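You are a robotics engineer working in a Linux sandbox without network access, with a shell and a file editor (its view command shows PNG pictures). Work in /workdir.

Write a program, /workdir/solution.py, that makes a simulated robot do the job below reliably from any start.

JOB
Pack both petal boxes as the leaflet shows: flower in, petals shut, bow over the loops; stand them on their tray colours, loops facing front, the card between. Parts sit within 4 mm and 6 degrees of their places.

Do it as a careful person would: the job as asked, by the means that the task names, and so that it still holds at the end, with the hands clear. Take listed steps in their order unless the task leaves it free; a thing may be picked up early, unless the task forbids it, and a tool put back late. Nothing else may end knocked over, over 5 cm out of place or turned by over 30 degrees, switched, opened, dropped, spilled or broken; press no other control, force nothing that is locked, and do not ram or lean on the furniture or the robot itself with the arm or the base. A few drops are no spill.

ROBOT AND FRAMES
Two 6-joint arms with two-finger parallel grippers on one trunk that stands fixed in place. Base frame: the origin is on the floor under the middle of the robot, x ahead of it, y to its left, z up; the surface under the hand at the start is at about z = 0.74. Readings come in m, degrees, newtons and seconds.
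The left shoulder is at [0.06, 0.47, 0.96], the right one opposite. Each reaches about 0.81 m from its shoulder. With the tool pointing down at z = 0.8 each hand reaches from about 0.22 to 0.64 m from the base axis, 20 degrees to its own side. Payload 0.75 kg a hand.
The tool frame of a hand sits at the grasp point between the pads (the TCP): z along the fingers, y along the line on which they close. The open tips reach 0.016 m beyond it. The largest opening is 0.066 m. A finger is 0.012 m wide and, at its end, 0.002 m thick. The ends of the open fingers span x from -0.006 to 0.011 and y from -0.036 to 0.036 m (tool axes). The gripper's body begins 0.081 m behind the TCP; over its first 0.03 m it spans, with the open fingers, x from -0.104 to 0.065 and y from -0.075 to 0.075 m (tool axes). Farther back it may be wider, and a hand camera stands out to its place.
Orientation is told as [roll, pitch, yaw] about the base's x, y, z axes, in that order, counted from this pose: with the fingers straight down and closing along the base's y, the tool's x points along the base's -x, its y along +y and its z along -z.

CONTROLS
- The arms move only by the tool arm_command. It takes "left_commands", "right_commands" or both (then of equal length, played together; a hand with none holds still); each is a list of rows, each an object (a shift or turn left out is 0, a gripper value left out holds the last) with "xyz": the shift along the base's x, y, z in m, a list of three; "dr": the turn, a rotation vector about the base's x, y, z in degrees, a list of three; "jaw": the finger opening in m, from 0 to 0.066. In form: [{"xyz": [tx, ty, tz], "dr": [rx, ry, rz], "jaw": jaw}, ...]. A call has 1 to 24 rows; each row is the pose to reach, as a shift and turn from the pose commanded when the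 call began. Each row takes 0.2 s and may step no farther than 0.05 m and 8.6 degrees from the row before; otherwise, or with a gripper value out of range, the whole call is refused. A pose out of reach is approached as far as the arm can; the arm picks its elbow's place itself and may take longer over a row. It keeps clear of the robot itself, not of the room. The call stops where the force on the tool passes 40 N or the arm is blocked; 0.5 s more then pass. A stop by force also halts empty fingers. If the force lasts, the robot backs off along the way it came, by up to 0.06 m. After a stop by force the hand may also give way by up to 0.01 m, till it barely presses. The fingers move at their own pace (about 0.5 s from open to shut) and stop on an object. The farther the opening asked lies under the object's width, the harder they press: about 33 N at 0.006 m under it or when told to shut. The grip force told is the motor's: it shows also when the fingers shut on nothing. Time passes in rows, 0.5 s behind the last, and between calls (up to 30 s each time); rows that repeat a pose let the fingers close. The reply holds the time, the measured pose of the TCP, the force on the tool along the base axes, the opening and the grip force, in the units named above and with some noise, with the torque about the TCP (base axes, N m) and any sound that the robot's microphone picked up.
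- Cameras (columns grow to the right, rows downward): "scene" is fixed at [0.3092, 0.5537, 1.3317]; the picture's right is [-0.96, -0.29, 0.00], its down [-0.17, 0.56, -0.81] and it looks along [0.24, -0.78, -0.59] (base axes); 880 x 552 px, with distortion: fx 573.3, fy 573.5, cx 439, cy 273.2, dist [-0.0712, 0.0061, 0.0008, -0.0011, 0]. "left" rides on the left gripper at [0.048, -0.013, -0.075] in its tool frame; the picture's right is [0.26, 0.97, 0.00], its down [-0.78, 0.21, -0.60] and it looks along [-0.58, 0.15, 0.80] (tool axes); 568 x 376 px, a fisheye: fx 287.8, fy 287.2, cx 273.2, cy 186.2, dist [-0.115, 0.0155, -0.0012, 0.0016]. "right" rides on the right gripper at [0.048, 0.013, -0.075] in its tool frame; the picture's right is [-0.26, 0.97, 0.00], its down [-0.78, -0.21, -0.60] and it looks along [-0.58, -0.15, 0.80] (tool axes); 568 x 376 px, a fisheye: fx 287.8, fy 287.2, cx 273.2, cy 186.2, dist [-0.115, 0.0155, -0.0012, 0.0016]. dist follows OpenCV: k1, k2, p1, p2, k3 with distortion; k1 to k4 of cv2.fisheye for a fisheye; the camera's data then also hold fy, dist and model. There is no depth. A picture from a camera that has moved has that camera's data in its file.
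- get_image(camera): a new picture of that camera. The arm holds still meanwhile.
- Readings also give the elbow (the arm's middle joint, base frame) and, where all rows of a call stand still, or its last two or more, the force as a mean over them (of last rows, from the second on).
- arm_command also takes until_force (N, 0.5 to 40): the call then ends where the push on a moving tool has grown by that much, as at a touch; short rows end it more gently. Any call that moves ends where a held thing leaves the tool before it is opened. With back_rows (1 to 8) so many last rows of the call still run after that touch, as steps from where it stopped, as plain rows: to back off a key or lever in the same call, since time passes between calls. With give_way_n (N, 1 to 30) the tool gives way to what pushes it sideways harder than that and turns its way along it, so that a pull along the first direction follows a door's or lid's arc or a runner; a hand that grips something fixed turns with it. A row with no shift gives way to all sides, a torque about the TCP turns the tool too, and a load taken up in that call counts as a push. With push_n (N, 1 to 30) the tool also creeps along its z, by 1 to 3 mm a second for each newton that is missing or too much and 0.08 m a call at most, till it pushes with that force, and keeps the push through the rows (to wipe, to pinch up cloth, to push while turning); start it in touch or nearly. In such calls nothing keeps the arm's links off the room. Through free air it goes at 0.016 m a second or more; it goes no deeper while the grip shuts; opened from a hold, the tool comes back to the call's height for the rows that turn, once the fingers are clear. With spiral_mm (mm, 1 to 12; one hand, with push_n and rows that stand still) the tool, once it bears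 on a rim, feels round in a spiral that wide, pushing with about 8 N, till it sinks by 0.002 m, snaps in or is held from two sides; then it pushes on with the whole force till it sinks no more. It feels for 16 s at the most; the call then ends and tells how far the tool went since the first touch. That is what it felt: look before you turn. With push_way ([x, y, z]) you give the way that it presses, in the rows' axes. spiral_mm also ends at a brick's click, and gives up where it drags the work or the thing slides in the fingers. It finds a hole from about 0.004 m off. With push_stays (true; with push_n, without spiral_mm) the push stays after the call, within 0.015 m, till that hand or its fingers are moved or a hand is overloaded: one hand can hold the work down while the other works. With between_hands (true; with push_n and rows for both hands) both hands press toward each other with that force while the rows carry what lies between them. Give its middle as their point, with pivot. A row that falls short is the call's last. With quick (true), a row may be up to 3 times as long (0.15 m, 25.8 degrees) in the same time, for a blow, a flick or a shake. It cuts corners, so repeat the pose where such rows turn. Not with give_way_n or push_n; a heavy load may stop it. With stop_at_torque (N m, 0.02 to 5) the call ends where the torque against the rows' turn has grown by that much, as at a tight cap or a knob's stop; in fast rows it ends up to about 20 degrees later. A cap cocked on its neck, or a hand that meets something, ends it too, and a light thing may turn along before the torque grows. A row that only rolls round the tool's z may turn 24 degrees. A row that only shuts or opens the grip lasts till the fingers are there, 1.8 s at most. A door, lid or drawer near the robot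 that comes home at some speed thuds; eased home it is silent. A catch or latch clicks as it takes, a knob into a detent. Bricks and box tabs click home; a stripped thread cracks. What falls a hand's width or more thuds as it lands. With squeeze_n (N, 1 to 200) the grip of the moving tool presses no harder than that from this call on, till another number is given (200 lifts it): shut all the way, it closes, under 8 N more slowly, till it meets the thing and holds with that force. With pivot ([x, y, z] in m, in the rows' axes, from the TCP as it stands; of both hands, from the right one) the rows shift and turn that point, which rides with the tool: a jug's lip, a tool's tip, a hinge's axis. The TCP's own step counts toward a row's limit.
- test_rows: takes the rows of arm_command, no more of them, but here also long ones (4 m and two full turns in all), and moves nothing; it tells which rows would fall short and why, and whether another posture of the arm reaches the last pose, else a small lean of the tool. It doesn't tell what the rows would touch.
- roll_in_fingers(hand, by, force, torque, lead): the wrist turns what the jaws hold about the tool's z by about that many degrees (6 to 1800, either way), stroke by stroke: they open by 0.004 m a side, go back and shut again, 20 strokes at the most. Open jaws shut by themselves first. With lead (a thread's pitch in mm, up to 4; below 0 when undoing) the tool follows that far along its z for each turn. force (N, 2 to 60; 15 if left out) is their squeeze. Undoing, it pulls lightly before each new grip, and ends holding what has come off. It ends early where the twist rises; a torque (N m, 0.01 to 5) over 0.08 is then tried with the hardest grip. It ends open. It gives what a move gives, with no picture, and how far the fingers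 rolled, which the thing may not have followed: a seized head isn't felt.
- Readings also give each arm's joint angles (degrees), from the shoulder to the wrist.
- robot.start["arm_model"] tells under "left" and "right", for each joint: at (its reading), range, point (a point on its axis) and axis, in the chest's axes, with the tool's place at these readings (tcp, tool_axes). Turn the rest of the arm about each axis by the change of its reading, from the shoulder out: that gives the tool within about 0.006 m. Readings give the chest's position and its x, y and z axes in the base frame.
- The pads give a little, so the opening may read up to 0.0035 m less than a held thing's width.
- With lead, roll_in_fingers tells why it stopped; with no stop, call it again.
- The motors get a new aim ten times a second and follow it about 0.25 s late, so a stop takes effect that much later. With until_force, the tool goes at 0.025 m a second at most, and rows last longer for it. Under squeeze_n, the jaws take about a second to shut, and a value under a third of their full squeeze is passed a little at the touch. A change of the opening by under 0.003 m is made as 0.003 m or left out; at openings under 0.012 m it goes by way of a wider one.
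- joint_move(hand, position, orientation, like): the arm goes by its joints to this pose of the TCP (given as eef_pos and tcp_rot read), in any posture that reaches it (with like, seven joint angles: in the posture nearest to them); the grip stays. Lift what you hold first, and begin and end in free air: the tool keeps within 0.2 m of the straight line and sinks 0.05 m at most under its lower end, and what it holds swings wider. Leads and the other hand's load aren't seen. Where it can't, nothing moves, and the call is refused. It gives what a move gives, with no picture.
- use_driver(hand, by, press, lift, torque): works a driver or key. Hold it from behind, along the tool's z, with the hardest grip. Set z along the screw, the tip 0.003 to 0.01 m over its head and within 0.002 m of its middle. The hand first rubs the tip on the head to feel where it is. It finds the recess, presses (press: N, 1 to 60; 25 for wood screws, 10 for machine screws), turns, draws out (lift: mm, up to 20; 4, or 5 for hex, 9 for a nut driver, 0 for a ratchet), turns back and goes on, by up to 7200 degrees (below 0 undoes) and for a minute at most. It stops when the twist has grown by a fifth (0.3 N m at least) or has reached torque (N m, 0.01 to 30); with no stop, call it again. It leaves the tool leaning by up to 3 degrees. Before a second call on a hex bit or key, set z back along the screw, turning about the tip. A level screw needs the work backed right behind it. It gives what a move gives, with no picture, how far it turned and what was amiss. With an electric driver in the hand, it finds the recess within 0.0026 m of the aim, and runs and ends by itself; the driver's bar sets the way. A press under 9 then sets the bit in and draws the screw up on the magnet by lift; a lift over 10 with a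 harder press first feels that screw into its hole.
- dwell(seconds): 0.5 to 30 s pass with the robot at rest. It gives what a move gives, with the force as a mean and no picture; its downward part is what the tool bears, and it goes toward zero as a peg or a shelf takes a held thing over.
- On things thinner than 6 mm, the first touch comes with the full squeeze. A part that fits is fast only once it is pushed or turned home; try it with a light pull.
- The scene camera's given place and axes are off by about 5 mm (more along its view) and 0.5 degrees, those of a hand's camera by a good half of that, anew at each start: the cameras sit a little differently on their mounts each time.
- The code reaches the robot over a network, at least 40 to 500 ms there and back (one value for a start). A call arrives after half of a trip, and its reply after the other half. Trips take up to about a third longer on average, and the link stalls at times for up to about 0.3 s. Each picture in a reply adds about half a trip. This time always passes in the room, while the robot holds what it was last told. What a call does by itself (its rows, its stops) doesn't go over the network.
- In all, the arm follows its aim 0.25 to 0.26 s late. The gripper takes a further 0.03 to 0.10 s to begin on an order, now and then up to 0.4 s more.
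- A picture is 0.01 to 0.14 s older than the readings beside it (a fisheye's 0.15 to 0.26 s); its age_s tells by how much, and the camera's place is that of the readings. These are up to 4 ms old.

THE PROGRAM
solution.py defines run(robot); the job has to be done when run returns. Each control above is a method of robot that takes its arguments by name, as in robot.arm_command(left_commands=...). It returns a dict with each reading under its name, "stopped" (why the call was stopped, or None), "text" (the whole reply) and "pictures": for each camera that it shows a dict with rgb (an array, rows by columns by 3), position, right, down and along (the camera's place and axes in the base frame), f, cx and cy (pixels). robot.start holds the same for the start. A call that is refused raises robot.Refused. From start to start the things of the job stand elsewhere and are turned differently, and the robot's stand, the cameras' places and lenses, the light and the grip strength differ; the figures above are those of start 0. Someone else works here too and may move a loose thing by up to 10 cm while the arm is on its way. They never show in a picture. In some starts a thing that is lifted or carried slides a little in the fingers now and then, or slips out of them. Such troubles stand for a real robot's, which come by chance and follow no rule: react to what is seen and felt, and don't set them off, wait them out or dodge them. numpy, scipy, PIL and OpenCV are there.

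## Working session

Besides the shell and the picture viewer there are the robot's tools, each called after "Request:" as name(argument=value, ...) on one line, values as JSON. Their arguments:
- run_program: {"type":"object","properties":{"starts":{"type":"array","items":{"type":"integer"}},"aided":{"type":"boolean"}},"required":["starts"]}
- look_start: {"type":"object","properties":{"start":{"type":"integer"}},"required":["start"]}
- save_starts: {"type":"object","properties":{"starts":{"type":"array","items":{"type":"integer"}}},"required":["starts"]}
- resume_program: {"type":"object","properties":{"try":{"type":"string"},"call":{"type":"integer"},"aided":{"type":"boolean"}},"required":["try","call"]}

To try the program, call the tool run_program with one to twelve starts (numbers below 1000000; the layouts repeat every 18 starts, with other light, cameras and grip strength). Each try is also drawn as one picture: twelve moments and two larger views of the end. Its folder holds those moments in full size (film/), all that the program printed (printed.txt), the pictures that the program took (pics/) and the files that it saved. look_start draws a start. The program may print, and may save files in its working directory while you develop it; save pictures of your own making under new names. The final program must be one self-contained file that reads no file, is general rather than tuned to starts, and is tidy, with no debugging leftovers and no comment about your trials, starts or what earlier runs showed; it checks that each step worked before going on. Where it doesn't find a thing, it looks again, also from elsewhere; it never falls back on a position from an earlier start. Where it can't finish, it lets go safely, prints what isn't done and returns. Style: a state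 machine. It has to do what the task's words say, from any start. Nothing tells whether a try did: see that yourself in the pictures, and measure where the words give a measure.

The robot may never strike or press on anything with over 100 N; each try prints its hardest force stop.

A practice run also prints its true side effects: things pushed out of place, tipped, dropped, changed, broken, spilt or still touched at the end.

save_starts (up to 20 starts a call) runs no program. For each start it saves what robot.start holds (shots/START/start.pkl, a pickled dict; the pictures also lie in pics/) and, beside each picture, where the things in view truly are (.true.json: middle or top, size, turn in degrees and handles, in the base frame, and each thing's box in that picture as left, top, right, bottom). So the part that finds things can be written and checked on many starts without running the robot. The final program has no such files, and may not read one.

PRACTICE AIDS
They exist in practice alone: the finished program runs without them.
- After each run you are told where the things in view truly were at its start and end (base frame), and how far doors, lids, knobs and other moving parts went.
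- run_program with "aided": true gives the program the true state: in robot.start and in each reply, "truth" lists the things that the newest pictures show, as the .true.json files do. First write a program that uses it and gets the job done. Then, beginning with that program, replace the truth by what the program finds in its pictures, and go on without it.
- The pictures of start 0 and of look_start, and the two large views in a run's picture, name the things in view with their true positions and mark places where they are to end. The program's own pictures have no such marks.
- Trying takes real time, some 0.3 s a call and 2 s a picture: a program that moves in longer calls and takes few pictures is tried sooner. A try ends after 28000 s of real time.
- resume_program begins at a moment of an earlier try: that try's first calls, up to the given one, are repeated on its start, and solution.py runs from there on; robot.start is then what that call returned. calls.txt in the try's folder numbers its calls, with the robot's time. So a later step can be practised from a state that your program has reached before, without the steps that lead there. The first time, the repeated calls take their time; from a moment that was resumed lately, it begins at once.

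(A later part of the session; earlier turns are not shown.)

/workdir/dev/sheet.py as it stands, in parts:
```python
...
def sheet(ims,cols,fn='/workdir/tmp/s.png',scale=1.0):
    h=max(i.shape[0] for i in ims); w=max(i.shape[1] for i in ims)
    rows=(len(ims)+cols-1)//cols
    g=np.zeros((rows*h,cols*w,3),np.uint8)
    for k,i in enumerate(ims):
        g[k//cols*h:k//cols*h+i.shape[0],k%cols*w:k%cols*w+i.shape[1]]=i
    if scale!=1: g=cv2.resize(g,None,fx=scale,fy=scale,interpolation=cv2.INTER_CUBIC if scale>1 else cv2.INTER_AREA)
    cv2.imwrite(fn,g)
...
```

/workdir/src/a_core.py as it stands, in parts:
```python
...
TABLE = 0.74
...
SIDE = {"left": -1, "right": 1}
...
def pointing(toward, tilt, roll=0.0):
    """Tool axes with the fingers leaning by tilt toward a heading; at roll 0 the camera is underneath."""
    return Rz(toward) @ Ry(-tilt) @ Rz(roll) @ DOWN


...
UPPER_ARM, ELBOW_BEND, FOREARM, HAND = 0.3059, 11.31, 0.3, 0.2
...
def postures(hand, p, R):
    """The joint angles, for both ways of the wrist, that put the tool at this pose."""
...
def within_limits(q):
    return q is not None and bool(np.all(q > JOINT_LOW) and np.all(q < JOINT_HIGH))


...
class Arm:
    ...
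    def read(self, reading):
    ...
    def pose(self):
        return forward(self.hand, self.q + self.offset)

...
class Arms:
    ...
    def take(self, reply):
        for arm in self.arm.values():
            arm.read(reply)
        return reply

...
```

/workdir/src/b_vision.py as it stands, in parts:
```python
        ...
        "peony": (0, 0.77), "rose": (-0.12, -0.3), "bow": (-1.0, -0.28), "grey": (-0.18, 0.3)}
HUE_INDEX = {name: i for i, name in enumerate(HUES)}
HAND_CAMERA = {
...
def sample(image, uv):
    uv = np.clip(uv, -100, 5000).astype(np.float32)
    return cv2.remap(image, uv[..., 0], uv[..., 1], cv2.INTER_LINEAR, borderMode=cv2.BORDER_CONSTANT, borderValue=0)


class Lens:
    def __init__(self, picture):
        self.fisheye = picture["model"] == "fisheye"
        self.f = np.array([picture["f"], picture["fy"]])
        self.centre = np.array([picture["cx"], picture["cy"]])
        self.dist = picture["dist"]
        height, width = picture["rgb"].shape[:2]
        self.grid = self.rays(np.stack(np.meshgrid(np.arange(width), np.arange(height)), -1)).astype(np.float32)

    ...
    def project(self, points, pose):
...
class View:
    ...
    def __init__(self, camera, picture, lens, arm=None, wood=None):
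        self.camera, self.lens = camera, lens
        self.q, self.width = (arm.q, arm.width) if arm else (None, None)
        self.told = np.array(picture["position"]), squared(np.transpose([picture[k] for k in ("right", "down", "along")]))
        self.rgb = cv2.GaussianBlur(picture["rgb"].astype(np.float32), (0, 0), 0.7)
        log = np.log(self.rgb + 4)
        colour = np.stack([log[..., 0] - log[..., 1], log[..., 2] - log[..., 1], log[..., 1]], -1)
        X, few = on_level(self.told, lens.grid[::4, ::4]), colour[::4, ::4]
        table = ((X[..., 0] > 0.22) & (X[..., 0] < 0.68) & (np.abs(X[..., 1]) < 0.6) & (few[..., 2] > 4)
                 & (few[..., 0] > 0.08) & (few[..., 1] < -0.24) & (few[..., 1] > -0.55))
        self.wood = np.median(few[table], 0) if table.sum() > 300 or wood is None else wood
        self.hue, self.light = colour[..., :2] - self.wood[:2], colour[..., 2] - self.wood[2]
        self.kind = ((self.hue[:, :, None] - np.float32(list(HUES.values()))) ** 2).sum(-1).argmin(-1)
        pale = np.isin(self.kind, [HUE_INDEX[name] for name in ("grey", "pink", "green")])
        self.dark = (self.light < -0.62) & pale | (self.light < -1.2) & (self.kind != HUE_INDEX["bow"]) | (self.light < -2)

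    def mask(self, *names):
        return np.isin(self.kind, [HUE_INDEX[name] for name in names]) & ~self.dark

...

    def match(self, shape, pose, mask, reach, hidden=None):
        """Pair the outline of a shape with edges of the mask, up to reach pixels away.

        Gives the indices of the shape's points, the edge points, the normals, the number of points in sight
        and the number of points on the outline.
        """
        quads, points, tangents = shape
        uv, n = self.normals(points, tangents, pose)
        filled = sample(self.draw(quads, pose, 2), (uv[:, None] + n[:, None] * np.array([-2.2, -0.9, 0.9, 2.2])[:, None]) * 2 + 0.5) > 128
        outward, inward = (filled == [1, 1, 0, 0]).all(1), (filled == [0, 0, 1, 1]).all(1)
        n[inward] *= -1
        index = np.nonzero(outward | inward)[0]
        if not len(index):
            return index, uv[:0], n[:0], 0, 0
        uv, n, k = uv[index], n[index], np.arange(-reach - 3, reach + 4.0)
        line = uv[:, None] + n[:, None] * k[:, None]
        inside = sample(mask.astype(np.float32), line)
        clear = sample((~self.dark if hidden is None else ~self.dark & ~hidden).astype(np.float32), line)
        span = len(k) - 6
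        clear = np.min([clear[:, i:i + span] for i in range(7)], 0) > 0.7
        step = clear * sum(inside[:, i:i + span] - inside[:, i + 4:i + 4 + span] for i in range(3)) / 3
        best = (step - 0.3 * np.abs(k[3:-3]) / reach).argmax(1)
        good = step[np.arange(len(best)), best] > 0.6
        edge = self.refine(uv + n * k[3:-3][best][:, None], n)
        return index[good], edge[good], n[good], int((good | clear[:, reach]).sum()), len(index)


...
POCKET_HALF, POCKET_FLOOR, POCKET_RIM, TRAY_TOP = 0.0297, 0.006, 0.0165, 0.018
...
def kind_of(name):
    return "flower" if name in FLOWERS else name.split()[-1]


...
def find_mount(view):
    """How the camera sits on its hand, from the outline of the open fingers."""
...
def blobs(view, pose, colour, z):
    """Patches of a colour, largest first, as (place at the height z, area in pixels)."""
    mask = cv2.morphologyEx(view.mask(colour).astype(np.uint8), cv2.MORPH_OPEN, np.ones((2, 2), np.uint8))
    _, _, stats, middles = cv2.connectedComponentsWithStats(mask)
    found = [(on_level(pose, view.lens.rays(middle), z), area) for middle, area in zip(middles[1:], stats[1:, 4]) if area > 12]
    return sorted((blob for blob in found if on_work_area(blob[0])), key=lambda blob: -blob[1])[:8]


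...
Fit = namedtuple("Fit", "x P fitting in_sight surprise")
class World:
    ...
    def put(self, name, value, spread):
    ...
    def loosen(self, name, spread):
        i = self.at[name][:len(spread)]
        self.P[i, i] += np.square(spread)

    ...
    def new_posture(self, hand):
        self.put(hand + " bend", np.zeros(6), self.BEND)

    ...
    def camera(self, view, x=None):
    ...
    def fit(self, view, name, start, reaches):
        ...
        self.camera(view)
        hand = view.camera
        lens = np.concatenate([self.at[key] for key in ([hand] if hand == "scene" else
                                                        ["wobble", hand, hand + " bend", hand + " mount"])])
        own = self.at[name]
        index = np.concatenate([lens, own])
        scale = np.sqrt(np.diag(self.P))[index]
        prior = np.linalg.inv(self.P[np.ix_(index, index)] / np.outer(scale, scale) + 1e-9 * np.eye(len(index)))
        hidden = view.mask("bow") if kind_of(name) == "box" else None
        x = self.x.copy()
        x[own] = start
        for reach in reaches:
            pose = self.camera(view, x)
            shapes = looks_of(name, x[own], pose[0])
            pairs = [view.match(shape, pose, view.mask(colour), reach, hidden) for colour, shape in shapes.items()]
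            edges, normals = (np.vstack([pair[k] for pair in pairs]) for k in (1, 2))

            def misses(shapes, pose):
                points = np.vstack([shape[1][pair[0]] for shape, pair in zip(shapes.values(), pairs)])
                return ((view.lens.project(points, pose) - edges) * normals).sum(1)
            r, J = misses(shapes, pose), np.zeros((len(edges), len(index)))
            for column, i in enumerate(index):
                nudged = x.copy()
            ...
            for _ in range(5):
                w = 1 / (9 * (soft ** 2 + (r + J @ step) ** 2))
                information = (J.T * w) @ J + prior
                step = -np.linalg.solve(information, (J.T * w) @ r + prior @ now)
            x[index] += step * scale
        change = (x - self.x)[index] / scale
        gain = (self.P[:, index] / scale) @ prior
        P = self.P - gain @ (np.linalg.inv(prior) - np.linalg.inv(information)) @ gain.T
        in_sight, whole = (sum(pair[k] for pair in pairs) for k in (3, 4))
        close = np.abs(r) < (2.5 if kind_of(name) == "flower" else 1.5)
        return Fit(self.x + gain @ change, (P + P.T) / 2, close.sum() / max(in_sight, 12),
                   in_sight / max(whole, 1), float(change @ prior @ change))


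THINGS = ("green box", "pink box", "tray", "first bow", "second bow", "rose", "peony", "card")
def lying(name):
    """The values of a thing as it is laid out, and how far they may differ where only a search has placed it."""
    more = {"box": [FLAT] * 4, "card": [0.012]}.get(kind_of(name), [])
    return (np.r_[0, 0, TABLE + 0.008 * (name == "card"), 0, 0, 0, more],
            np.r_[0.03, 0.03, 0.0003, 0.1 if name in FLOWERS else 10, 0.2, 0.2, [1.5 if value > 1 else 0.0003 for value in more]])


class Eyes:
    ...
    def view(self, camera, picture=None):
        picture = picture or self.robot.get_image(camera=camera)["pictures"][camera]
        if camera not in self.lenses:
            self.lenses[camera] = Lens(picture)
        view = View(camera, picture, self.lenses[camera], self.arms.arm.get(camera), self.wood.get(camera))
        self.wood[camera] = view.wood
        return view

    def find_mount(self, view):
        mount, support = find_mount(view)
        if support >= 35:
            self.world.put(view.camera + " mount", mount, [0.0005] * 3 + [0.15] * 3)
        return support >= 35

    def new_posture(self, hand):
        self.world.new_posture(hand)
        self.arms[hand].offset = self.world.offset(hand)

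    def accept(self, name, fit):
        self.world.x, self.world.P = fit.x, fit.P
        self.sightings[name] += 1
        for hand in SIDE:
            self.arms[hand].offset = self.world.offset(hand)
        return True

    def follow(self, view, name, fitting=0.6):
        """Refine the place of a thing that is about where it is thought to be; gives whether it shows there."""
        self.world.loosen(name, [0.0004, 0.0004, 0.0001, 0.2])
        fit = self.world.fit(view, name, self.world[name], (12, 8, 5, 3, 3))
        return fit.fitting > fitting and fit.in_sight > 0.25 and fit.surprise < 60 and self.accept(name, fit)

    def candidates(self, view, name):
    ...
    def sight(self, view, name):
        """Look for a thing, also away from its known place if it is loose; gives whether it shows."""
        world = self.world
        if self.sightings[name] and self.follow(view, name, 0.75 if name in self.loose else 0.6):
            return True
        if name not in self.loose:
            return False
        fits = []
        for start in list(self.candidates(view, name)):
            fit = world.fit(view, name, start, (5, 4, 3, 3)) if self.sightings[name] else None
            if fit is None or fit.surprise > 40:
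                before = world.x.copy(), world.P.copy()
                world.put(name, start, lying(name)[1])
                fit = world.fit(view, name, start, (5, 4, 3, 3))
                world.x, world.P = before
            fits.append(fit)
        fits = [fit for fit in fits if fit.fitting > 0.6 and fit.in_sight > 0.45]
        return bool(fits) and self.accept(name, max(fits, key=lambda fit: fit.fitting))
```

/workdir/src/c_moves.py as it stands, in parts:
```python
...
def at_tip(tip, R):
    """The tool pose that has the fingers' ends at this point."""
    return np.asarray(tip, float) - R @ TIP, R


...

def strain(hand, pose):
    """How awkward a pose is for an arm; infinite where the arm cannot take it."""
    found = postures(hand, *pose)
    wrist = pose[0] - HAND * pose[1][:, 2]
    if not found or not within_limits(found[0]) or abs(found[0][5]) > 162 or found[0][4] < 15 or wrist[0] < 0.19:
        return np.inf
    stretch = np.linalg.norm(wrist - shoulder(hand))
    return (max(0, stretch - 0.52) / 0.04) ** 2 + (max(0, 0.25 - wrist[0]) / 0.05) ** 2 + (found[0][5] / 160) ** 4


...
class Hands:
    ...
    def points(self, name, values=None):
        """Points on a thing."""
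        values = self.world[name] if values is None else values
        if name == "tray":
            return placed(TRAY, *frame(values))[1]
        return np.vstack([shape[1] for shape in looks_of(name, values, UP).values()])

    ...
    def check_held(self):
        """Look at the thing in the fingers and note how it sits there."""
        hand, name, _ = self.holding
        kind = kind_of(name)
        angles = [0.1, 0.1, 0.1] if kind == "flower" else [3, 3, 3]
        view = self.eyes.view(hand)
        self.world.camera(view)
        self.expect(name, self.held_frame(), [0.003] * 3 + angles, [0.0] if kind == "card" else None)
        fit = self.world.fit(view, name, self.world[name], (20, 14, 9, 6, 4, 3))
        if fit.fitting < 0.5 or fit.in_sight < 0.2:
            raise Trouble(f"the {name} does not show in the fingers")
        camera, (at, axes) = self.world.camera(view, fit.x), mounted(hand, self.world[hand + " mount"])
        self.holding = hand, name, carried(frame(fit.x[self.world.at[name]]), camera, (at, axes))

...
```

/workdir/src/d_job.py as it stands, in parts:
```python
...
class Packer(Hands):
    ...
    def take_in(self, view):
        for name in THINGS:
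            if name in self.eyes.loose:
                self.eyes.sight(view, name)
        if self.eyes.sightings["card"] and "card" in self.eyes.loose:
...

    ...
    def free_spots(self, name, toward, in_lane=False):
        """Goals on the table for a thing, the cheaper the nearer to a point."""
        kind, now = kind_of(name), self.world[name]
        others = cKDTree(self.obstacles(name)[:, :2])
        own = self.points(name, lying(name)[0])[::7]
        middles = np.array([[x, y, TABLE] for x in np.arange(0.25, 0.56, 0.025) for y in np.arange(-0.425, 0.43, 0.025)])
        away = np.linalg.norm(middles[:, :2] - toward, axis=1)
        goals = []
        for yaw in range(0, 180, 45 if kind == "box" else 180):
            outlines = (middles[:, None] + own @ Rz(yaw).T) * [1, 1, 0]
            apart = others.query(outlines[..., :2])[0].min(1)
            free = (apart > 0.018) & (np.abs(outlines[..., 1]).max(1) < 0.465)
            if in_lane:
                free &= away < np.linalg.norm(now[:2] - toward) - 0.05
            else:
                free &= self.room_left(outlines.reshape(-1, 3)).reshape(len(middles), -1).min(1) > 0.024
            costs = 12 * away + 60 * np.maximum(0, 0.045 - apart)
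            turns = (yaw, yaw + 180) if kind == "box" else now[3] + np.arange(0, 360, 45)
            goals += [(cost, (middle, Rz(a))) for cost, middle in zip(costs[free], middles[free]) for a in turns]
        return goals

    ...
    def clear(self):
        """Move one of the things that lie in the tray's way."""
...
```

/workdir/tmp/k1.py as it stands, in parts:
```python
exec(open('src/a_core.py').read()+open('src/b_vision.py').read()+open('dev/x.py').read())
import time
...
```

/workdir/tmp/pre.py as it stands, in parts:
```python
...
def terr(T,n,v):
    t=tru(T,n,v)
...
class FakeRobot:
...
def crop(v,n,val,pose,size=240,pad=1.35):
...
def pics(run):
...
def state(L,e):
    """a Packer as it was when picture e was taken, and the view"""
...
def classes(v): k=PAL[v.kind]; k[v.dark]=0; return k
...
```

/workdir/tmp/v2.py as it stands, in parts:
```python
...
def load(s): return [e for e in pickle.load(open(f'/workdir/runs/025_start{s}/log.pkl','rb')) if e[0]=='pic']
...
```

```bash
cd /workdir && python3 - <<'E'
import re
s=open('src/b_vision.py').read()
s=s.replace('''        self.dark = (self.light < -0.62) & pale | (self.light < -1.2) & (self.kind != HUE_INDEX["bow"]) | (self.light < -2)
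''','''        self.dark = solid((self.light < -0.62) & pale | (self.light < -1.2) & (self.kind != HUE_INDEX["bow"]) | (self.light < -2))
''')
s=s.replace('''class Lens:''','''def solid(mask, size=3):
    """A mask without its specks and thin fringes."""
    return cv2.morphologyEx(mask.astype(np.uint8), cv2.MORPH_OPEN, np.ones((size, size), np.uint8)) > 0


class Lens:''')
s=s.replace('''    mask = cv2.morphologyEx(view.mask(colour).astype(np.uint8), cv2.MORPH_OPEN, np.ones((2, 2), np.uint8))
    _, _, stats, middles = cv2.connectedComponentsWithStats(mask)''','''    _, _, stats, middles = cv2.connectedComponentsWithStats(solid(view.mask(colour), 2).astype(np.uint8))''')
open('src/b_vision.py','w').write(s)
E
cat > tmp/u2.py <<'E'
exec(open('/workdir/tmp/pre.py').read())
for run in ('26:9','26:11','26:15'):
    L,ps=pics(run)
    p=Packer(FakeRobot(dict(L[0][1]))); st=L[0][1]['pictures']
    for h in SIDE: p.eyes.find_mount(p.eyes.view(h,st[h]))
    fit=p.world.fit; log=[]
    def fit2(view,name,start,reaches):
        f=fit(view,name,start,reaches); log.append((name,f)); return f
    p.world.fit=fit2
    p.take_in(p.eyes.view('scene',st['scene']))
    for e in ps[:9]:
        p.arms.take(e[4]); 
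        if e[1]!='scene': p.eyes.new_posture(e[1])
        log.clear(); b=dict(p.eyes.sightings); p.take_in(p.eyes.view(e[1],e[3]))
        if run=='26:11': print(e[1],[(n,'%.0f/%.0f/%.0f'%(f.fitting*100,f.in_sight*100,f.surprise),np.round(f.x[p.world.at[n]][:2]*100)) for n,f in log if 'bow' in n])
    T=ps[8][5]; print(run,{n:(p.eyes.sightings[n],terr(T,n,p.world[n])) for n in THINGS})
    if run=='26:11': print([t['centre'] for k,t in T.items() if k.startswith('bow')])
E
python3 tmp/u2.py
```

```text
26:9 {'green box': (8, '3,6/1'), 'pink box': (7, '5,5/0'), 'tray': (10, '3,6/0'), 'first bow': (6, '4,3/-1'), 'second bow': (4, '0,6/0'), 'rose': (5, '1,3'), 'peony': (4, '6,4'), 'card': (6, '6,6/1')}
scene [('first bow', '91/88/0', array([31., 29.]))]
left [('first bow', '66/100/2', array([31., 29.])), ('first bow', '65/100/2', array([31., 29.])), ('first bow', '64/100/2', array([31., 29.]))]
left [('first bow', '0/0/0', array([31., 29.]))]
left [('first bow', '0/0/0', array([31., 29.]))]
left [('first bow', '52/75/1', array([31., 29.])), ('second bow', '86/100/0', array([ 38., -34.])), ('second bow', '76/100/0', array([ 38., -34.]))]
right [('first bow', '76/100/0', array([30., 29.])), ('second bow', '54/100/1', array([ 38., -34.])), ('second bow', '52/100/1', array([ 38., -34.])), ('second bow', '57/100/1', array([ 38., -34.]))]
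right [('first bow', '0/0/0', array([30., 29.])), ('second bow', '0/0/0', array([ 38., -34.]))]
right [('first bow', '0/0/0', array([30., 29.])), ('second bow', '60/76/0', array([ 38., -34.])), ('second bow', '77/84/2', array([ 38., -34.])), ('second bow', '62/73/1', array([ 38., -34.]))]
right [('first bow', '51/100/0', array([30., 29.])), ('second bow', '53/100/0', array([ 38., -34.])), ('second bow', '51/100/1', array([ 38., -34.])), ('second bow', '53/100/1', array([ 38., -34.]))]
26:11 {'green box': (8, '-3,2/0'), 'pink box': (6, '-4,0/-0'), 'tray': (8, '-2,1/-0'), 'first bow': (4, '-2,2/-0'), 'second bow': (2, '-4,1/7'), 'rose': (5, '1,0'), 'peony': (6, '-4,1'), 'card': (5, '-3,-1/1')}
[[0.307, 0.285, 0.746], [0.385, -0.343, 0.746]]
26:15 {'green box': (8, '0,-3/1'), 'pink box': (8, '2,-2/0'), 'tray': (10, '1,-1/0'), 'first bow': (6, '1,-3/-1'), 'second bow': (7, '-1,-0/1'), 'rose': (7, '-1,2'), 'peony': (5, '4,-2'), 'card': (7, '5,-2/1')}
```

```bash
cd /workdir && cat > tmp/u3.py <<'E'
exec(open('/workdir/tmp/pre.py').read())
ims=[]
for run,idx,n in (('26:11',1,'first bow'),('26:11',5,'second bow'),('26:11',8,'second bow'),('26:9',5,'second bow'),('26:9',1,'first bow')):
    L,ps=pics(run); e=ps[idx]; p,v=state(L,ps[8]); p.arms.take(e[4]); v=p.eyes.view(e[1],e[3]); p.eyes.new_posture(e[1])
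    f=p.world.fit(v,n,p.world[n],(12,8,5,3,3)); val=f.x[p.world.at[n]]; pose=p.world.camera(v,f.x)
    a=crop(v,n,val,pose,300); rgb=v.rgb; v.rgb=classes(v)[...,::-1].astype(np.float32); b=crop(v,n,val,pose,300); v.rgb=rgb
    uv=v.lens.project(val[:3],pose).astype(int); 
    w=(slice(uv[1]-8,uv[1]+8),slice(uv[0]-8,uv[0]+8)); print(run,idx,f.fitting,np.percentile(v.light[w],[10,50,90]),np.median(v.hue[w],(0,1)),np.median(v.rgb[w],(0,1)))
    ims.append(np.vstack([a,b]))
sheet(ims,5)
E
python3 tmp/u3.py
```

```text
26:11 1 0.6666666666666666 [-0.51 -0.02  0.12] [-0.84 -0.22] [ 66.86 131.    65.68]
26:11 5 0.3698630136986301 [-0.54 -0.11  0.01] [-1.13 -0.39] [ 49.15 126.29  56.19]
26:11 8 0.37362637362637363 [-0.67 -0.06  0.05] [-0.98 -0.32] [ 51.3  120.12  55.86]
26:9 5 0.0 [-1.21 -1.15 -1.11] [-0.18  0.27] [33.27 35.38 34.45]
26:9 1 0.9318181818181818 [-0.82 -0.36 -0.2 ] [-1.15 -0.4 ] [35.26 94.86 44.52]
```

View /workdir/tmp/s.png

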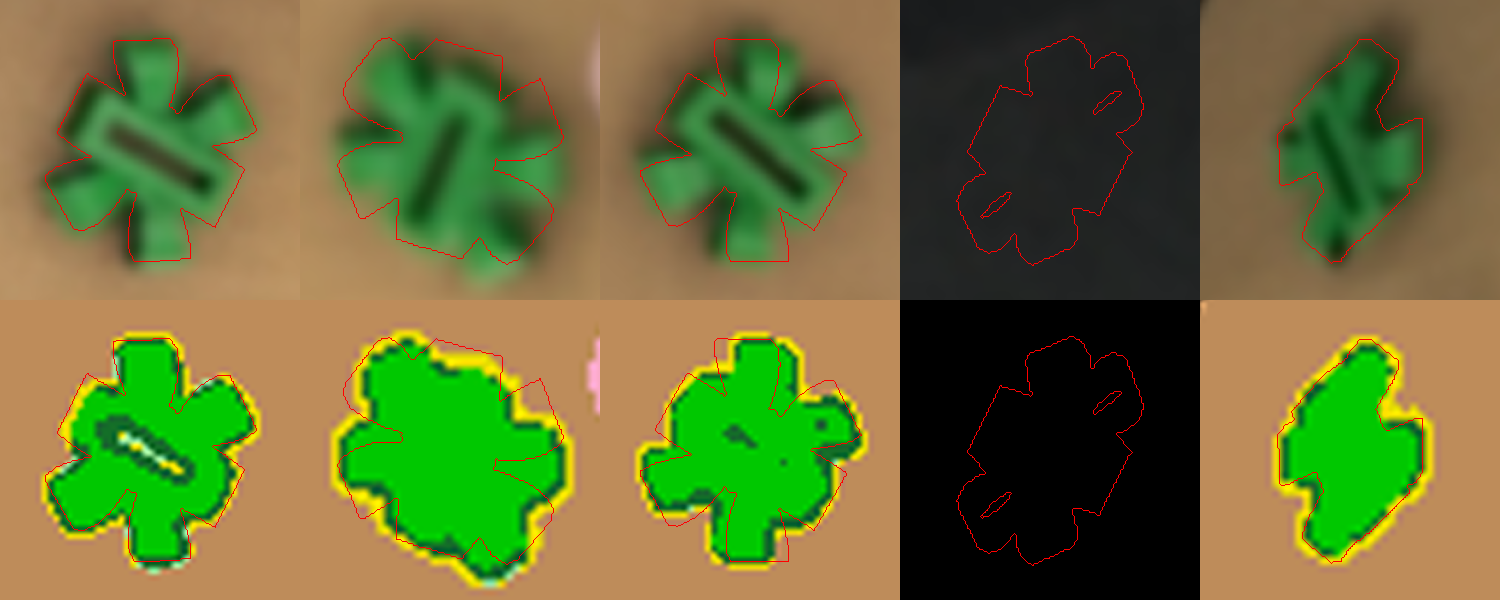

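```bash
cd /workdir && python3 - <<'E'
import pickle,numpy as np
L=pickle.load(open('tmp/lay.pkl','rb'))
print(L[0].keys()); print(L[0]['bow0'])
for k in range(18):
    T=L[k]
    print(k,[(n[:5],np.round(np.array(T[n]['size'])*1e3).astype(int).tolist()) for n in ('bow0','green favour box','wooden favour tray','yellow wax rose','purple wax peony','greeting card') if n in T and 'size' in T[n]])
E
```

```text
dict_keys(['wooden favour tray', 'green favour box', 'yellow wax rose', 'pink favour box', 'purple wax peony', 'greeting card', 'green box left petal', 'green box front loop petal', 'green box back loop petal', 'green box right petal', 'pink box right petal', 'pink box back loop petal', 'pink box front loop petal', 'pink box left petal', 'bow0', 'bow1'])
{'name': 'ribbon bow', 'centre': [0.312, 0.101, 0.746], 'size': [0.055, 0.042, 0.013], 'yaw': 142.0, 'tilt': 0, 'foot_top_z': [0.74, 0.753], 'box': [518, 432, 565, 472]}
0 [('bow0', [55, 42, 13]), ('green', [56, 56, 1]), ('woode', [265, 82, 18]), ('yello', [38, 37, 30]), ('purpl', [38, 37, 20]), ('greet', [70, 1, 50])]
1 [('bow0', [55, 42, 13]), ('green', [56, 56, 1]), ('woode', [265, 82, 18]), ('yello', [38, 37, 30]), ('purpl', [38, 37, 20]), ('greet', [70, 1, 50])]
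2 [('bow0', [55, 42, 13]), ('green', [56, 56, 1]), ('woode', [265, 82, 18]), ('yello', [38, 37, 30]), ('purpl', [38, 37, 20]), ('greet', [70, 1, 50])]
3 [('bow0', [55, 42, 13]), ('green', [56, 56, 1]), ('woode', [265, 82, 18]), ('yello', [38, 37, 30]), ('purpl', [38, 37, 20]), ('greet', [70, 1, 50])]
4 [('bow0', [55, 42, 13]), ('green', [56, 56, 1]), ('woode', [265, 82, 18]), ('yello', [38, 37, 30]), ('purpl', [38, 37, 20]), ('greet', [70, 1, 50])]
5 [('bow0', [55, 42, 13]), ('green', [56, 56, 1]), ('woode', [265, 82, 18]), ('yello', [38, 37, 30]), ('purpl', [38, 37, 20]), ('greet', [70, 1, 50])]
6 [('bow0', [55, 42, 13]), ('green', [56, 56, 1]), ('woode', [265, 82, 18]), ('yello', [38, 37, 30]), ('purpl', [38, 37, 20]), ('greet', [70, 1, 50])]
7 [('bow0', [55, 42, 13]), ('green', [56, 56, 1]), ('woode', [265, 82, 18]), ('yello', [38, 37, 30]), ('purpl', [38, 37, 20]), ('greet', [70, 1, 50])]
8 [('bow0', [55, 42, 13]), ('green', [56, 56, 1]), ('woode', [265, 82, 18]), ('yello', [38, 37, 30]), ('purpl', [38, 37, 20]), ('greet', [70, 1, 50])]
9 [('bow0', [55, 42, 13]), ('green', [56, 56, 1]), ('woode', [265, 82, 18]), ('yello', [38, 37, 30]), ('purpl', [38, 37, 20]), ('greet', [70, 1, 50])]
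10 [('bow0', [55, 42, 13]), ('green', [56, 56, 1]), ('woode', [265, 82, 18]), ('yello', [38, 37, 30]), ('purpl', [38, 37, 20]), ('greet', [70, 1, 50])]
11 [('bow0', [55, 42, 13]), ('green', [56, 56, 1]), ('woode', [265, 82, 18]), ('yello', [38, 37, 30]), ('purpl', [38, 37, 20]), ('greet', [70, 1, 50])]
12 [('bow0', [55, 42, 13]), ('green', [56, 56, 1]), ('woode', [265, 82, 18]), ('yello', [38, 37, 30]), ('purpl', [38, 37, 20]), ('greet', [70, 1, 50])]
13 [('bow0', [55, 42, 13]), ('green', [56, 56, 1]), ('woode', [265, 82, 18]), ('yello', [38, 37, 30]), ('purpl', [38, 37, 20]), ('greet', [70, 1, 50])]
14 [('bow0', [55, 42, 13]), ('green', [56, 56, 1]), ('woode', [265, 82, 18]), ('yello', [38, 37, 30]), ('purpl', [38, 37, 20]), ('greet', [70, 1, 50])]
15 [('bow0', [55, 42, 13]), ('green', [56, 56, 1]), ('woode', [265, 82, 18]), ('yello', [38, 37, 30]), ('purpl', [38, 37, 20]), ('greet', [70, 1, 50])]
16 [('bow0', [55, 42, 13]), ('green', [56, 56, 1]), ('woode', [265, 82, 18]), ('yello', [38, 37, 30]), ('purpl', [38, 37, 20]), ('greet', [70, 1, 50])]
17 [('bow0', [55, 42, 13]), ('green', [56, 56, 1]), ('woode', [265, 82, 18]), ('yello', [38, 37, 30]), ('purpl', [38, 37, 20]), ('greet', [70, 1, 50])]
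```

```bash
cd /workdir && cat dev/e23.py; cat runs/024_start9/printed.txt | cut -c1-220 | head -20; python3 - <<'E'
import json,glob
print(sorted(glob.glob('shots/*'))[:40])
E
```

```text
def main(x):
    undump(x,'/workdir/runs/016_start9/d3.pkl'); A=x.arms; col='green'; L,Rt='left','right'
    v=x.w['green box']; x.w.put('green box',np.r_[v[:3],.749,tbox(col)[4:]],[.003,.003,1,1e-3,3,3,3,3]); x.boxes(x.view(L),('green',))
    o,Z=bframe(x.w['green box']); yaw=x.w['green box'][2]
    RR=pointing(yaw-82,72,0)
    transit(x,Rt,*at_tip(o+UP*.1-RR[:,2]*.12,RR)); x.boxes(x.view(Rt),('green',))
    go(x,Rt,*at_tip(o+UP*.04-RR[:,2]*.09,RR)); x.boxes(x.view(Rt),('green',))
    RL=bestR(x,L,o+UP*.05,[pointing(yaw,0,r) for r in(0,180)])
    go(x,L,*at_tip(o+UP*.11,RL)); x.boxes(x.view(L),('green',)); o,Z=bframe(x.w['green box'])
    def rep(tag): x.view(Rt); st(col,tag+' wL %.4f wR %.4f'%(A[L].width,A[Rt].width))
    go(x,L,*at_tip(o+UP*.052,RL),step=.012); go(x,L,*at_tip(o+UP*.050,RL),jaw=.055,squeeze_n=5)
    A.move(L,*[(*at_tip(o+UP*z,RL),min(.066,2*petal_r(z,9)+.003)) for z in (.046,.042,.038,.034,.03,.026,.022)],free=False); rep('slid')
    A.jaw(L,0,squeeze_n=6); rep('pinch'); dump(x,'d9.pkl')
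    go(x,L,*at_tip(o+UP*.05,RL),step=.005,free=False); rep('lifted')
    go(x,L,*at_tip(o+UP*.019,RL),step=.004,free=False); rep('lowered')
    o[2]=.746
    go(x,Rt,*at_tip(o+UP*.044+Z[:,1]*.008,RR),step=.012); rep('R in'); go(x,Rt,*at_tip(o+UP*.039+Z[:,1]*.008,RR),step=.012)
    A.jaw(Rt,.044,5,squeeze_n=5); rep('R shut'); A.jaw(Rt,.044,15); rep('wait')
    A.jaw(L,.066,4); go(x,L,*at_tip(o+UP*.13,RL),step=.015); rep('L up')
    go(x,Rt,*at_tip(o+UP*.07+Z[:,1]*.008,RR),step=.005,free=False); rep('R lift'); x.view(L)
twist 3 tray [  0.51  -0.   -80.  ] box [0.494, 0.085, 0.747] 103.0 0 petals [4.6, -0.0, 2.8, -0.0]
   open tray [  0.51  -0.   -80.  ] box [0.494, 0.085, 0.746] 102.0 0 petals [7.0, 6.9, 3.3, 12.7]
twist 5 tray [  0.51  -0.   -80.  ] box [0.495, 0.084, 0.746] 103.0 0 petals [4.7, -0.0, -0.0, -0.0]
   open tray [  0.51  -0.   -80.  ] box [0.495, 0.085, 0.746] 103.0 0 petals [4.2, 7.0, 0.5, 7.1]
twist 7 tray [  0.51  -0.   -80.  ] box [0.494, 0.085, 0.748] 105.0 0 petals [-0.0, -0.0, -0.0, -0.0]
   open tray [  0.51  -0.   -80.  ] box [0.494, 0.085, 0.746] 103.0 0 petals [1.4, 5.4, 1.5, 6.9]
twist -4 tray [  0.51  -0.   -80.  ] box [0.494, 0.085, 0.747] 95.0 0 petals [-0.0, -0.0, -0.0, -0.0]
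   open tray [  0.51  -0.   -80.  ] box [0.494, 0.085, 0.746] 96.0 0 petals [0.5, 3.8, 0.6, 6.8]
twist -6 tray [  0.51  -0.   -80.  ] box [0.495, 0.085, 0.746] 95.0 0 petals [-0.0, -0.0, -0.0, -0.0]
   open tray [  0.51  -0.   -80.  ] box [0.495, 0.085, 0.746] 96.0 0 petals [0.9, 5.8, 0.6, 5.1]
['shots/0', 'shots/1', 'shots/10', 'shots/11', 'shots/12', 'shots/13', 'shots/14', 'shots/15', 'shots/16', 'shots/17', 'shots/2', 'shots/3', 'shots/4', 'shots/5', 'shots/6', 'shots/7', 'shots/8', 'shots/9']
```

```bash
cd /workdir && cp -r src old/src_0300 && python3 - <<'E'
s=open('src/b_vision.py').read()
def rep(a,b,cnt=1):
    global s
    assert s.count(a)>=1,a
    s=s.replace(a,b)
rep('''    def match(self, shape, pose, mask, reach, hidden=None):
        """Pair the outline of a shape with edges of the mask, up to reach pixels away.
''','''    def match(self, shape, pose, mask, reach, hidden, lowest):
        """Pair the outline of a shape, above the lowest height, with edges of the mask up to reach pixels away.
''')
rep('''        index = np.nonzero(outward | inward)[0]''','''        index = np.nonzero((outward | inward) & (points[:, 2] > lowest))[0]''')
rep('''        clear = sample((~self.dark if hidden is None else ~self.dark & ~hidden).astype(np.float32), line)''','''        clear = sample((~hidden).astype(np.float32), line)''')
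rep('''        hidden = view.mask("bow") if kind_of(name) == "box" else None
''','''        kind = kind_of(name)
        hidden = view.dark | solid(view.mask(*IN_FRONT.get(kind, ())), 4)
        lowest = TABLE + TRAY_TOP + 0.002 if kind == "box" and 0.003 < start[2] - TABLE < 0.014 else 0
''')
rep('''            pairs = [view.match(shape, pose, view.mask(colour), reach, hidden) for colour, shape in shapes.items()]''',
'''            pairs = [view.match(shape, pose, view.mask(colour, *FRINGE.get(colour, ())), reach, hidden, lowest)
                     for colour, shape in shapes.items()]''')
rep('''        in_sight, whole = (sum(pair[k] for pair in pairs) for k in (3, 4))
        close = np.abs(r) < (2.5 if kind_of(name) == "flower" else 1.5)
        return Fit(self.x + gain @ change, (P + P.T) / 2, close.sum() / max(in_sight, 12),
                   in_sight / max(whole, 1), float(change @ prior @ change))
''','''        close = np.abs(r) < (2.5 if kind in ("flower", "bow") else 1.5)
        return Fit(self.x + gain @ change, (P + P.T) / 2, close.sum() / max(sum(pair[3] for pair in pairs), 12),
                   max(pair[3] / max(pair[4], 1) for pair in pairs), float(change @ prior @ change))
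''')
rep('''HUE_INDEX = {''','''FRINGE = {"bow": ("green felt",)}       # what a colour turns into where it blurs with the wood
IN_FRONT = {"box": ("bow", "rose", "peony"), "tray": ("green", "pink")}      # colours that may hide a kind of thing
HUE_INDEX = {''')
rep('''        self.world.loosen(name, [0.0004, 0.0004, 0.0001, 0.2])
        fit = self.world.fit(view, name, self.world[name], (12, 8, 5, 3, 3))
        return fit.fitting > fitting and fit.in_sight > 0.25 and fit.surprise < 60 and self.accept(name, fit)
''','''        world = self.world
        world.loosen(name, [0.0004, 0.0004, 0.0001, 3 if kind_of(name) == "bow" else 0.2] + [0, 0] + [0.5] * 4 * (kind_of(name) == "box"))
        fit = world.fit(view, name, world[name], self.reaches(view, name))
        return fit.fitting > fitting and fit.in_sight > 0.25 and fit.surprise < 60 and self.accept(name, fit)

    def reaches(self, view, name):
        """How many pixels away to seek a thing's edges, round by round."""
        first = np.clip(0.011 * view.lens.f[0] / np.linalg.norm(view.told[0] - self.world[name][:3]), 10, 26)
        return [int(reach) for reach in np.geomspace(first, 3, 4 + int(first > 14))] + [3]

    def attempt(self, view, name, values, spread, reaches):
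        """Fit a thing that is taken to be about here, whatever was known of it."""
        world = self.world
        world.camera(view)
        before = world.x.copy(), world.P.copy()
        world.put(name, values, spread)
        fit = world.fit(view, name, values, reaches)
        world.x, world.P = before
        return fit
''')
rep('''                before = world.x.copy(), world.P.copy()
                world.put(name, start, lying(name)[1])
                fit = world.fit(view, name, start, (5, 4, 3, 3))
                world.x, world.P = before
''','''                fit = self.attempt(view, name, start, lying(name)[1], (5, 4, 3, 3))
''')
open('src/b_vision.py','w').write(s)

s=open('src/c_moves.py').read()
rep('''def strain(hand, pose):
    """How awkward a pose is for an arm; infinite where the arm cannot take it."""
    found = postures(hand, *pose)
    wrist = pose[0] - HAND * pose[1][:, 2]
    if not found or not within_limits(found[0]) or abs(found[0][5]) > 162 or found[0][4] < 15 or wrist[0] < 0.19:
        return np.inf
''','''HAND_CORNERS = np.array([[x, y * side, z] for x, y, z in ((0.03, 0.075, -0.065), (-0.03, 0.075, -0.065), (0.03, 0.075, -0.11),
                                                          (-0.03, 0.075, -0.11), (0.068, 0.03, -0.07), (0.068, 0.03, -0.11),
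                                                          (-0.112, 0.021, -0.1)) for side in (-1, 1)])
STAND_FRONT, STAND_TOP = 0.182, 0.865       # the robot's own stand, with a margin


def strain(hand, pose):
    """How awkward a pose is for an arm; infinite where the arm cannot take it."""
    found = postures(hand, *pose)
    wrist, corners = pose[0] - HAND * pose[1][:, 2], pose[0] + HAND_CORNERS @ pose[1].T
    if (not found or not within_limits(found[0]) or abs(found[0][5]) > 162 or found[0][4] < 15 or wrist[0] < 0.19
            or np.any((corners[:, 0] < STAND_FRONT) & (corners[:, 2] < STAND_TOP))):
        return np.inf
''')
open('src/c_moves.py','w').write(s)

s=open('src/d_job.py').read()
rep('''            free = (apart > 0.018) & (np.abs(outlines[..., 1]).max(1) < 0.465)''','''            free = (apart > 0.018) & (np.abs(outlines[..., 1]).max(1) < 0.465) & (outlines[..., 0].min(1) > STAND_FRONT + 0.008)''')
open('src/d_job.py','w').write(s)
E
python3 tmp/u2.py | grep -v "^left\|^right\|^scene"; time python3 tmp/t5.py
```

```text
26:9 {'green box': (8, '3,6/1'), 'pink box': (7, '5,5/0'), 'tray': (10, '3,6/0'), 'first bow': (6, '4,3/-1'), 'second bow': (5, '0,6/1'), 'rose': (5, '1,3'), 'peony': (4, '5,4'), 'card': (6, '5,6/1')}
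26:11 {'green box': (8, '-3,2/0'), 'pink box': (6, '-4,0/-0'), 'tray': (8, '-2,1/-0'), 'first bow': (5, '-2,2/-2'), 'second bow': (4, '-4,0/1'), 'rose': (5, '1,0'), 'peony': (6, '-4,1'), 'card': (5, '-3,-1/1')}
[[0.307, 0.285, 0.746], [0.385, -0.343, 0.746]]
26:15 {'green box': (8, '0,-2/1'), 'pink box': (8, '2,-1/0'), 'tray': (10, '1,-0/0'), 'first bow': (6, '2,-2/-1'), 'second bow': (7, '-1,-0/1'), 'rose': (8, '0,1'), 'peony': (5, '4,-2'), 'card': (7, '5,-1/1')}
0 gr>(0.30,0.30) l 0.1 t15; pi>(0.30,-0.30) r 0.0 t15; fi>(0.30,0.43) l 1.5 t0; TRAY r 1.6 t20 gB l 0.8 t15 F l 1.8 t15 pB r 1.0 t15 F r 2.8 t0 W l 0.7 t0 W r 0.6 t0 C r 3.1 t4 1s
1 gr>(0.30,0.38) l 1.0 t15; pi>(0.55,-0.35) r 3.3 t15; TRAY r 0.2 t10 gB l 0.8 t15 F l 1.4 t0 pB r 1.8 t15 F r 4.6 t15 W l 0.8 t0 W r 1.1 t0 C r 0.4 t10 1s
2 gr>(0.30,0.30) l 0.3 t15; pi>(0.35,-0.37) r 1.4 t15; fi>(0.30,0.43) l 1.9 t0; pe>(0.38,-0.25) r 1.6 t0; TRAY r 0.2 t10 gB l 0.8 t15 F l 1.4 t0 pB r 1.0 t15 F r 2.9 t0 W l 1.0 t0 W r 0.5 t0 C r 0.3 t10 1s
3 gr>(0.30,0.30) l 0.7 t15; se>(0.40,-0.40) r 0.2 t0; pi>(0.30,-0.30) r 0.4 t15; fi>(0.30,0.43) l 1.6 t0; TRAY r 0.2 t10 gB l 0.8 t15 F l 1.4 t0 pB r 0.8 t15 F r 2.8 t0 W l 0.7 t0 W r 0.8 t0 C r 0.3 t10 1s
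4 gr>(0.30,0.30) l 1.2 t15; pi>(0.30,-0.30) r 0.5 t15; se>(0.40,-0.40) r 1.8 t0; ro>(0.40,0.23) l 1.5 t0; pe>(0.40,-0.22) r 1.5 t0; TRAY r 0.3 t10 gB l 1.0 t15 F l 1.4 t0 pB r 1.0 t15 F r 2.9 t0 W l 0.5 t0 W r 1.1 t0 C r 0.3 t10 1s
5 gr>(0.30,0.30) l 0.0 t15; pi>(0.35,-0.37) r 1.9 t15; ro>(0.40,0.23) l 1.5 t0; TRAY r 0.3 t10 gB l 1.0 t15 F l 1.4 t0 pB r 1.0 t15 F r 2.8 t0 W l 1.3 t12 W r 0.9 t0 C r 0.3 t10 1s
6 gr>(0.30,0.30) l 0.3 t15; pi>(0.30,-0.30) r 0.2 t15; fi>(0.30,0.43) l 1.9 t0; ro>(0.43,0.30) l 3.6 t30; TRAY r 0.9 t20 gB l 0.8 t15 F l 1.4 t0 pB r 0.8 t15 F r 2.8 t0 W l 0.9 t0 W r 0.9 t0 C r 3.2 t11 1s
7 gr>(0.45,0.33) l 1.9 t15; pi>(0.30,-0.30) r 0.1 t15; se>(0.30,-0.42) r 2.2 t12; TRAY r 0.2 t10 gB l 0.8 t15 F l 1.4 t0 pB r 0.8 t15 F r 2.8 t0 W l 1.1 t0 W r 0.7 t0 C r 0.3 t10 1s
8 ro>(0.40,0.40) l 0.2 t0; gr>(0.28,0.08) r 4.0 t15; gr>(0.30,0.30) l 2.6 t15; fi>(0.43,0.23) l 1.8 t0; se>(0.28,-0.27) r 0.5 t0; pe>(0.40,-0.22) r 1.5 t0; TRAY r 0.8 t20 gB l 1.0 t15 F l 1.4 t0 pB r 0.9 t15 F r 2.9 t0 W l 0.5 t0 W r 0.6 t0 C r 0.4 t10 1s
9 gr>(0.30,0.30) l 1.0 t15; pi>(0.38,-0.27) r 1.6 t15; TRAY l 0.8 t10 gB l 0.9 t15 F l 1.4 t0 pB r 0.8 t15 F r 2.8 t0 W l 0.9 t0 W r 1.0 t12 C r 0.3 t10 1s
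10 gr>(0.30,0.30) l 0.0 t15; pi>(0.43,-0.27) r 2.5 t15; TRAY r 0.9 t20 gB l 1.0 t15 F l 1.4 t0 pB r 1.0 t15 F r 2.8 t0 fi>(0.30,0.30) l 7.1 t36; W l 0.5 t0 W r 1.1 t0 C r 6.8 t11 1s
11 gr>(0.28,-0.37) r 2.7 t15; fi>(0.38,0.43) l 0.5 t0; pi>(0.30,0.13) r 2.6 t15; pi>(0.30,0.30) l 0.0 t15; TRAY r 0.7 t10 gB r 0.8 t15 F l 3.7 t30 pB l 1.0 t15 F r 4.9 t15 W r 0.6 t0 W l 0.8 t0 C r 0.3 t10 1s
12 gr>(0.30,0.30) l 0.1 t15; pi>(0.55,-0.37) r 3.9 t15; ro>(0.40,0.23) l 1.5 t0; TRAY r 0.3 t10 gB l 1.0 t15 F l 1.4 t0 pB r 1.0 t15 F r 5.4 t30 W l 0.7 t0 W r 0.6 t0 C r 0.3 t10 1s
13 gr>(0.30,0.38) l 1.9 t15; pi>(0.35,-0.37) r 2.0 t15; se>(0.25,-0.22) r 1.1 t0; TRAY r 0.3 t10 gB l 0.8 t15 F l 1.7 t15 pB r 1.0 t15 F r 2.8 t0 W l 0.6 t0 W r 1.0 t0 C r 0.3 t10 1s
14 gr>(0.33,0.30) l 0.5 t15; pi>(0.30,-0.30) r 2.5 t15; pe>(0.43,-0.30) r 1.6 t0; TRAY r 0.2 t10 gB l 1.0 t15 F l 3.4 t30 pB r 0.8 t15 F r 2.8 t0 FAIL AttributeError("'NoneType' object has no attribute 'goal'") 1s
15 pi>(0.30,-0.30) r 0.1 t15; gr>(0.30,0.15) r 4.7 t19; gr>(0.30,0.30) l 0.0 t15; se>(0.30,-0.42) r 1.6 t0; ro>(0.40,0.38) l 5.1 t30; TRAY r 2.6 t20 gB l 1.0 t15 F l 1.4 t0 pB r 0.8 t15 F r 2.8 t0 W l 0.9 t0 W r 0.6 t0 C r 0.5 t10 2s
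16 gr>(0.30,0.30) l 0.0 t15; pi>(0.30,-0.32) r 0.6 t15; fi>(0.45,-0.17) r 6.3 t12; se>(0.43,-0.32) r 1.6 t0; TRAY l 1.6 t20 gB l 0.8 t15 F l 1.4 t0 pB r 0.8 t15 F r 2.8 t0 W r 2.3 t24 W r 1.0 t0 C r 3.5 t30 1s
17 pi>(0.33,-0.37) r 1.4 t15; fi>(0.28,0.33) l 2.3 t12; se>(0.25,-0.25) r 1.4 t12; TRAY r 0.2 t10 gB l 0.8 t15 F l 1.4 t0 pB r 0.8 t15 F r 2.8 t0 W l 0.6 t0 W r 1.1 t12 C r 0.3 t10 1s
real	0m15.034s
user	0m15.088s
sys	0m0.111s
```

```bash
cd /workdir && cat > tmp/u4.py <<'E'
exec(open('/workdir/tmp/pre.py').read())
import re
R=pickle.load(open('runs/027_start9/rows.pkl','rb'))
for y,tw,ti,ro,z,xs,r in R:
    t=r.get('left hand would fall short','')
    if 'meet' not in t or y not in (0.1,0.45): continue
    rows=[int(a) for a in re.findall(r'\d+',t.split('(')[0])]
    x=xs[rows[0]-2]; pose=at_tip([x,y,z],pointing(tw,ti,ro)); c=pose[0]+HAND_CORNERS@pose[1].T; c=c[np.argsort(c[:,0])][:4]
    print(y,tw,ti,ro,z,'last ok x %.2f'%x,np.round(c[:,[0,2]]*1e3).astype(int).tolist())
LAY=pickle.load(open('tmp/lay.pkl','rb'))
print([(s,n[:6],np.round(t['centre'][:2],2),t['yaw']) for s in range(18) for n,t in LAY[s].items() if 'petal' not in n and t['centre'][0]<.28])
E
python3 tmp/u4.py
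```

```text
0.1 0 0 0 0.76 last ok x 0.20 [[136, 886], [136, 886], [136, 846], [136, 846]]
0.1 0 0 90 0.76 last ok x 0.24 [[165, 841], [165, 841], [165, 886], [165, 886]]
0.1 0 15 90 0.76 last ok x 0.28 [[175, 862], [175, 862], [187, 819], [187, 819]]
0.1 0 30 0 0.76 last ok x 0.28 [[161, 837], [161, 837], [181, 802], [181, 802]]
0.1 -45 30 0 0.76 last ok x 0.27 [[156, 856], [165, 837], [172, 817], [179, 802]]
0.45 0 0 0 0.76 last ok x 0.23 [[166, 886], [166, 886], [166, 846], [166, 846]]
0.45 0 0 0 0.9 last ok x 0.17 [[106, 1026], [106, 1026], [106, 986], [106, 986]]
0.45 0 0 170 0.76 last ok x 0.28 [[162, 876], [170, 876], [234, 841], [234, 886]]
0.45 0 0 90 0.76 last ok x 0.25 [[175, 841], [175, 841], [175, 886], [175, 886]]
0.45 0 15 90 0.76 last ok x 0.28 [[175, 862], [175, 862], [187, 819], [187, 819]]
0.45 0 30 0 0.9 last ok x 0.20 [[81, 977], [81, 977], [101, 942], [101, 942]]
0.45 -45 30 0 0.76 last ok x 0.27 [[156, 856], [165, 837], [172, 817], [179, 802]]
0.45 -45 30 0 0.9 last ok x 0.20 [[86, 996], [95, 977], [102, 957], [109, 942]]
[(1, 'purple', array([ 0.22, -0.26]), 77.0), (1, 'bow1', array([ 0.27, -0.4 ]), 141.0), (5, 'purple', array([ 0.27, -0.3 ]), 83.0), (8, 'yellow', array([0.25, 0.26]), 107.0), (9, 'yellow', array([0.26, 0.17]), -19.0), (9, 'bow1', array([ 0.26, -0.26]), 107.0), (13, 'purple', array([ 0.26, -0.31]), -2.0), (13, 'bow1', array([ 0.27, -0.21]), -7.0), (14, 'bow0', array([0.24, 0.18]), -108.0)]
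```

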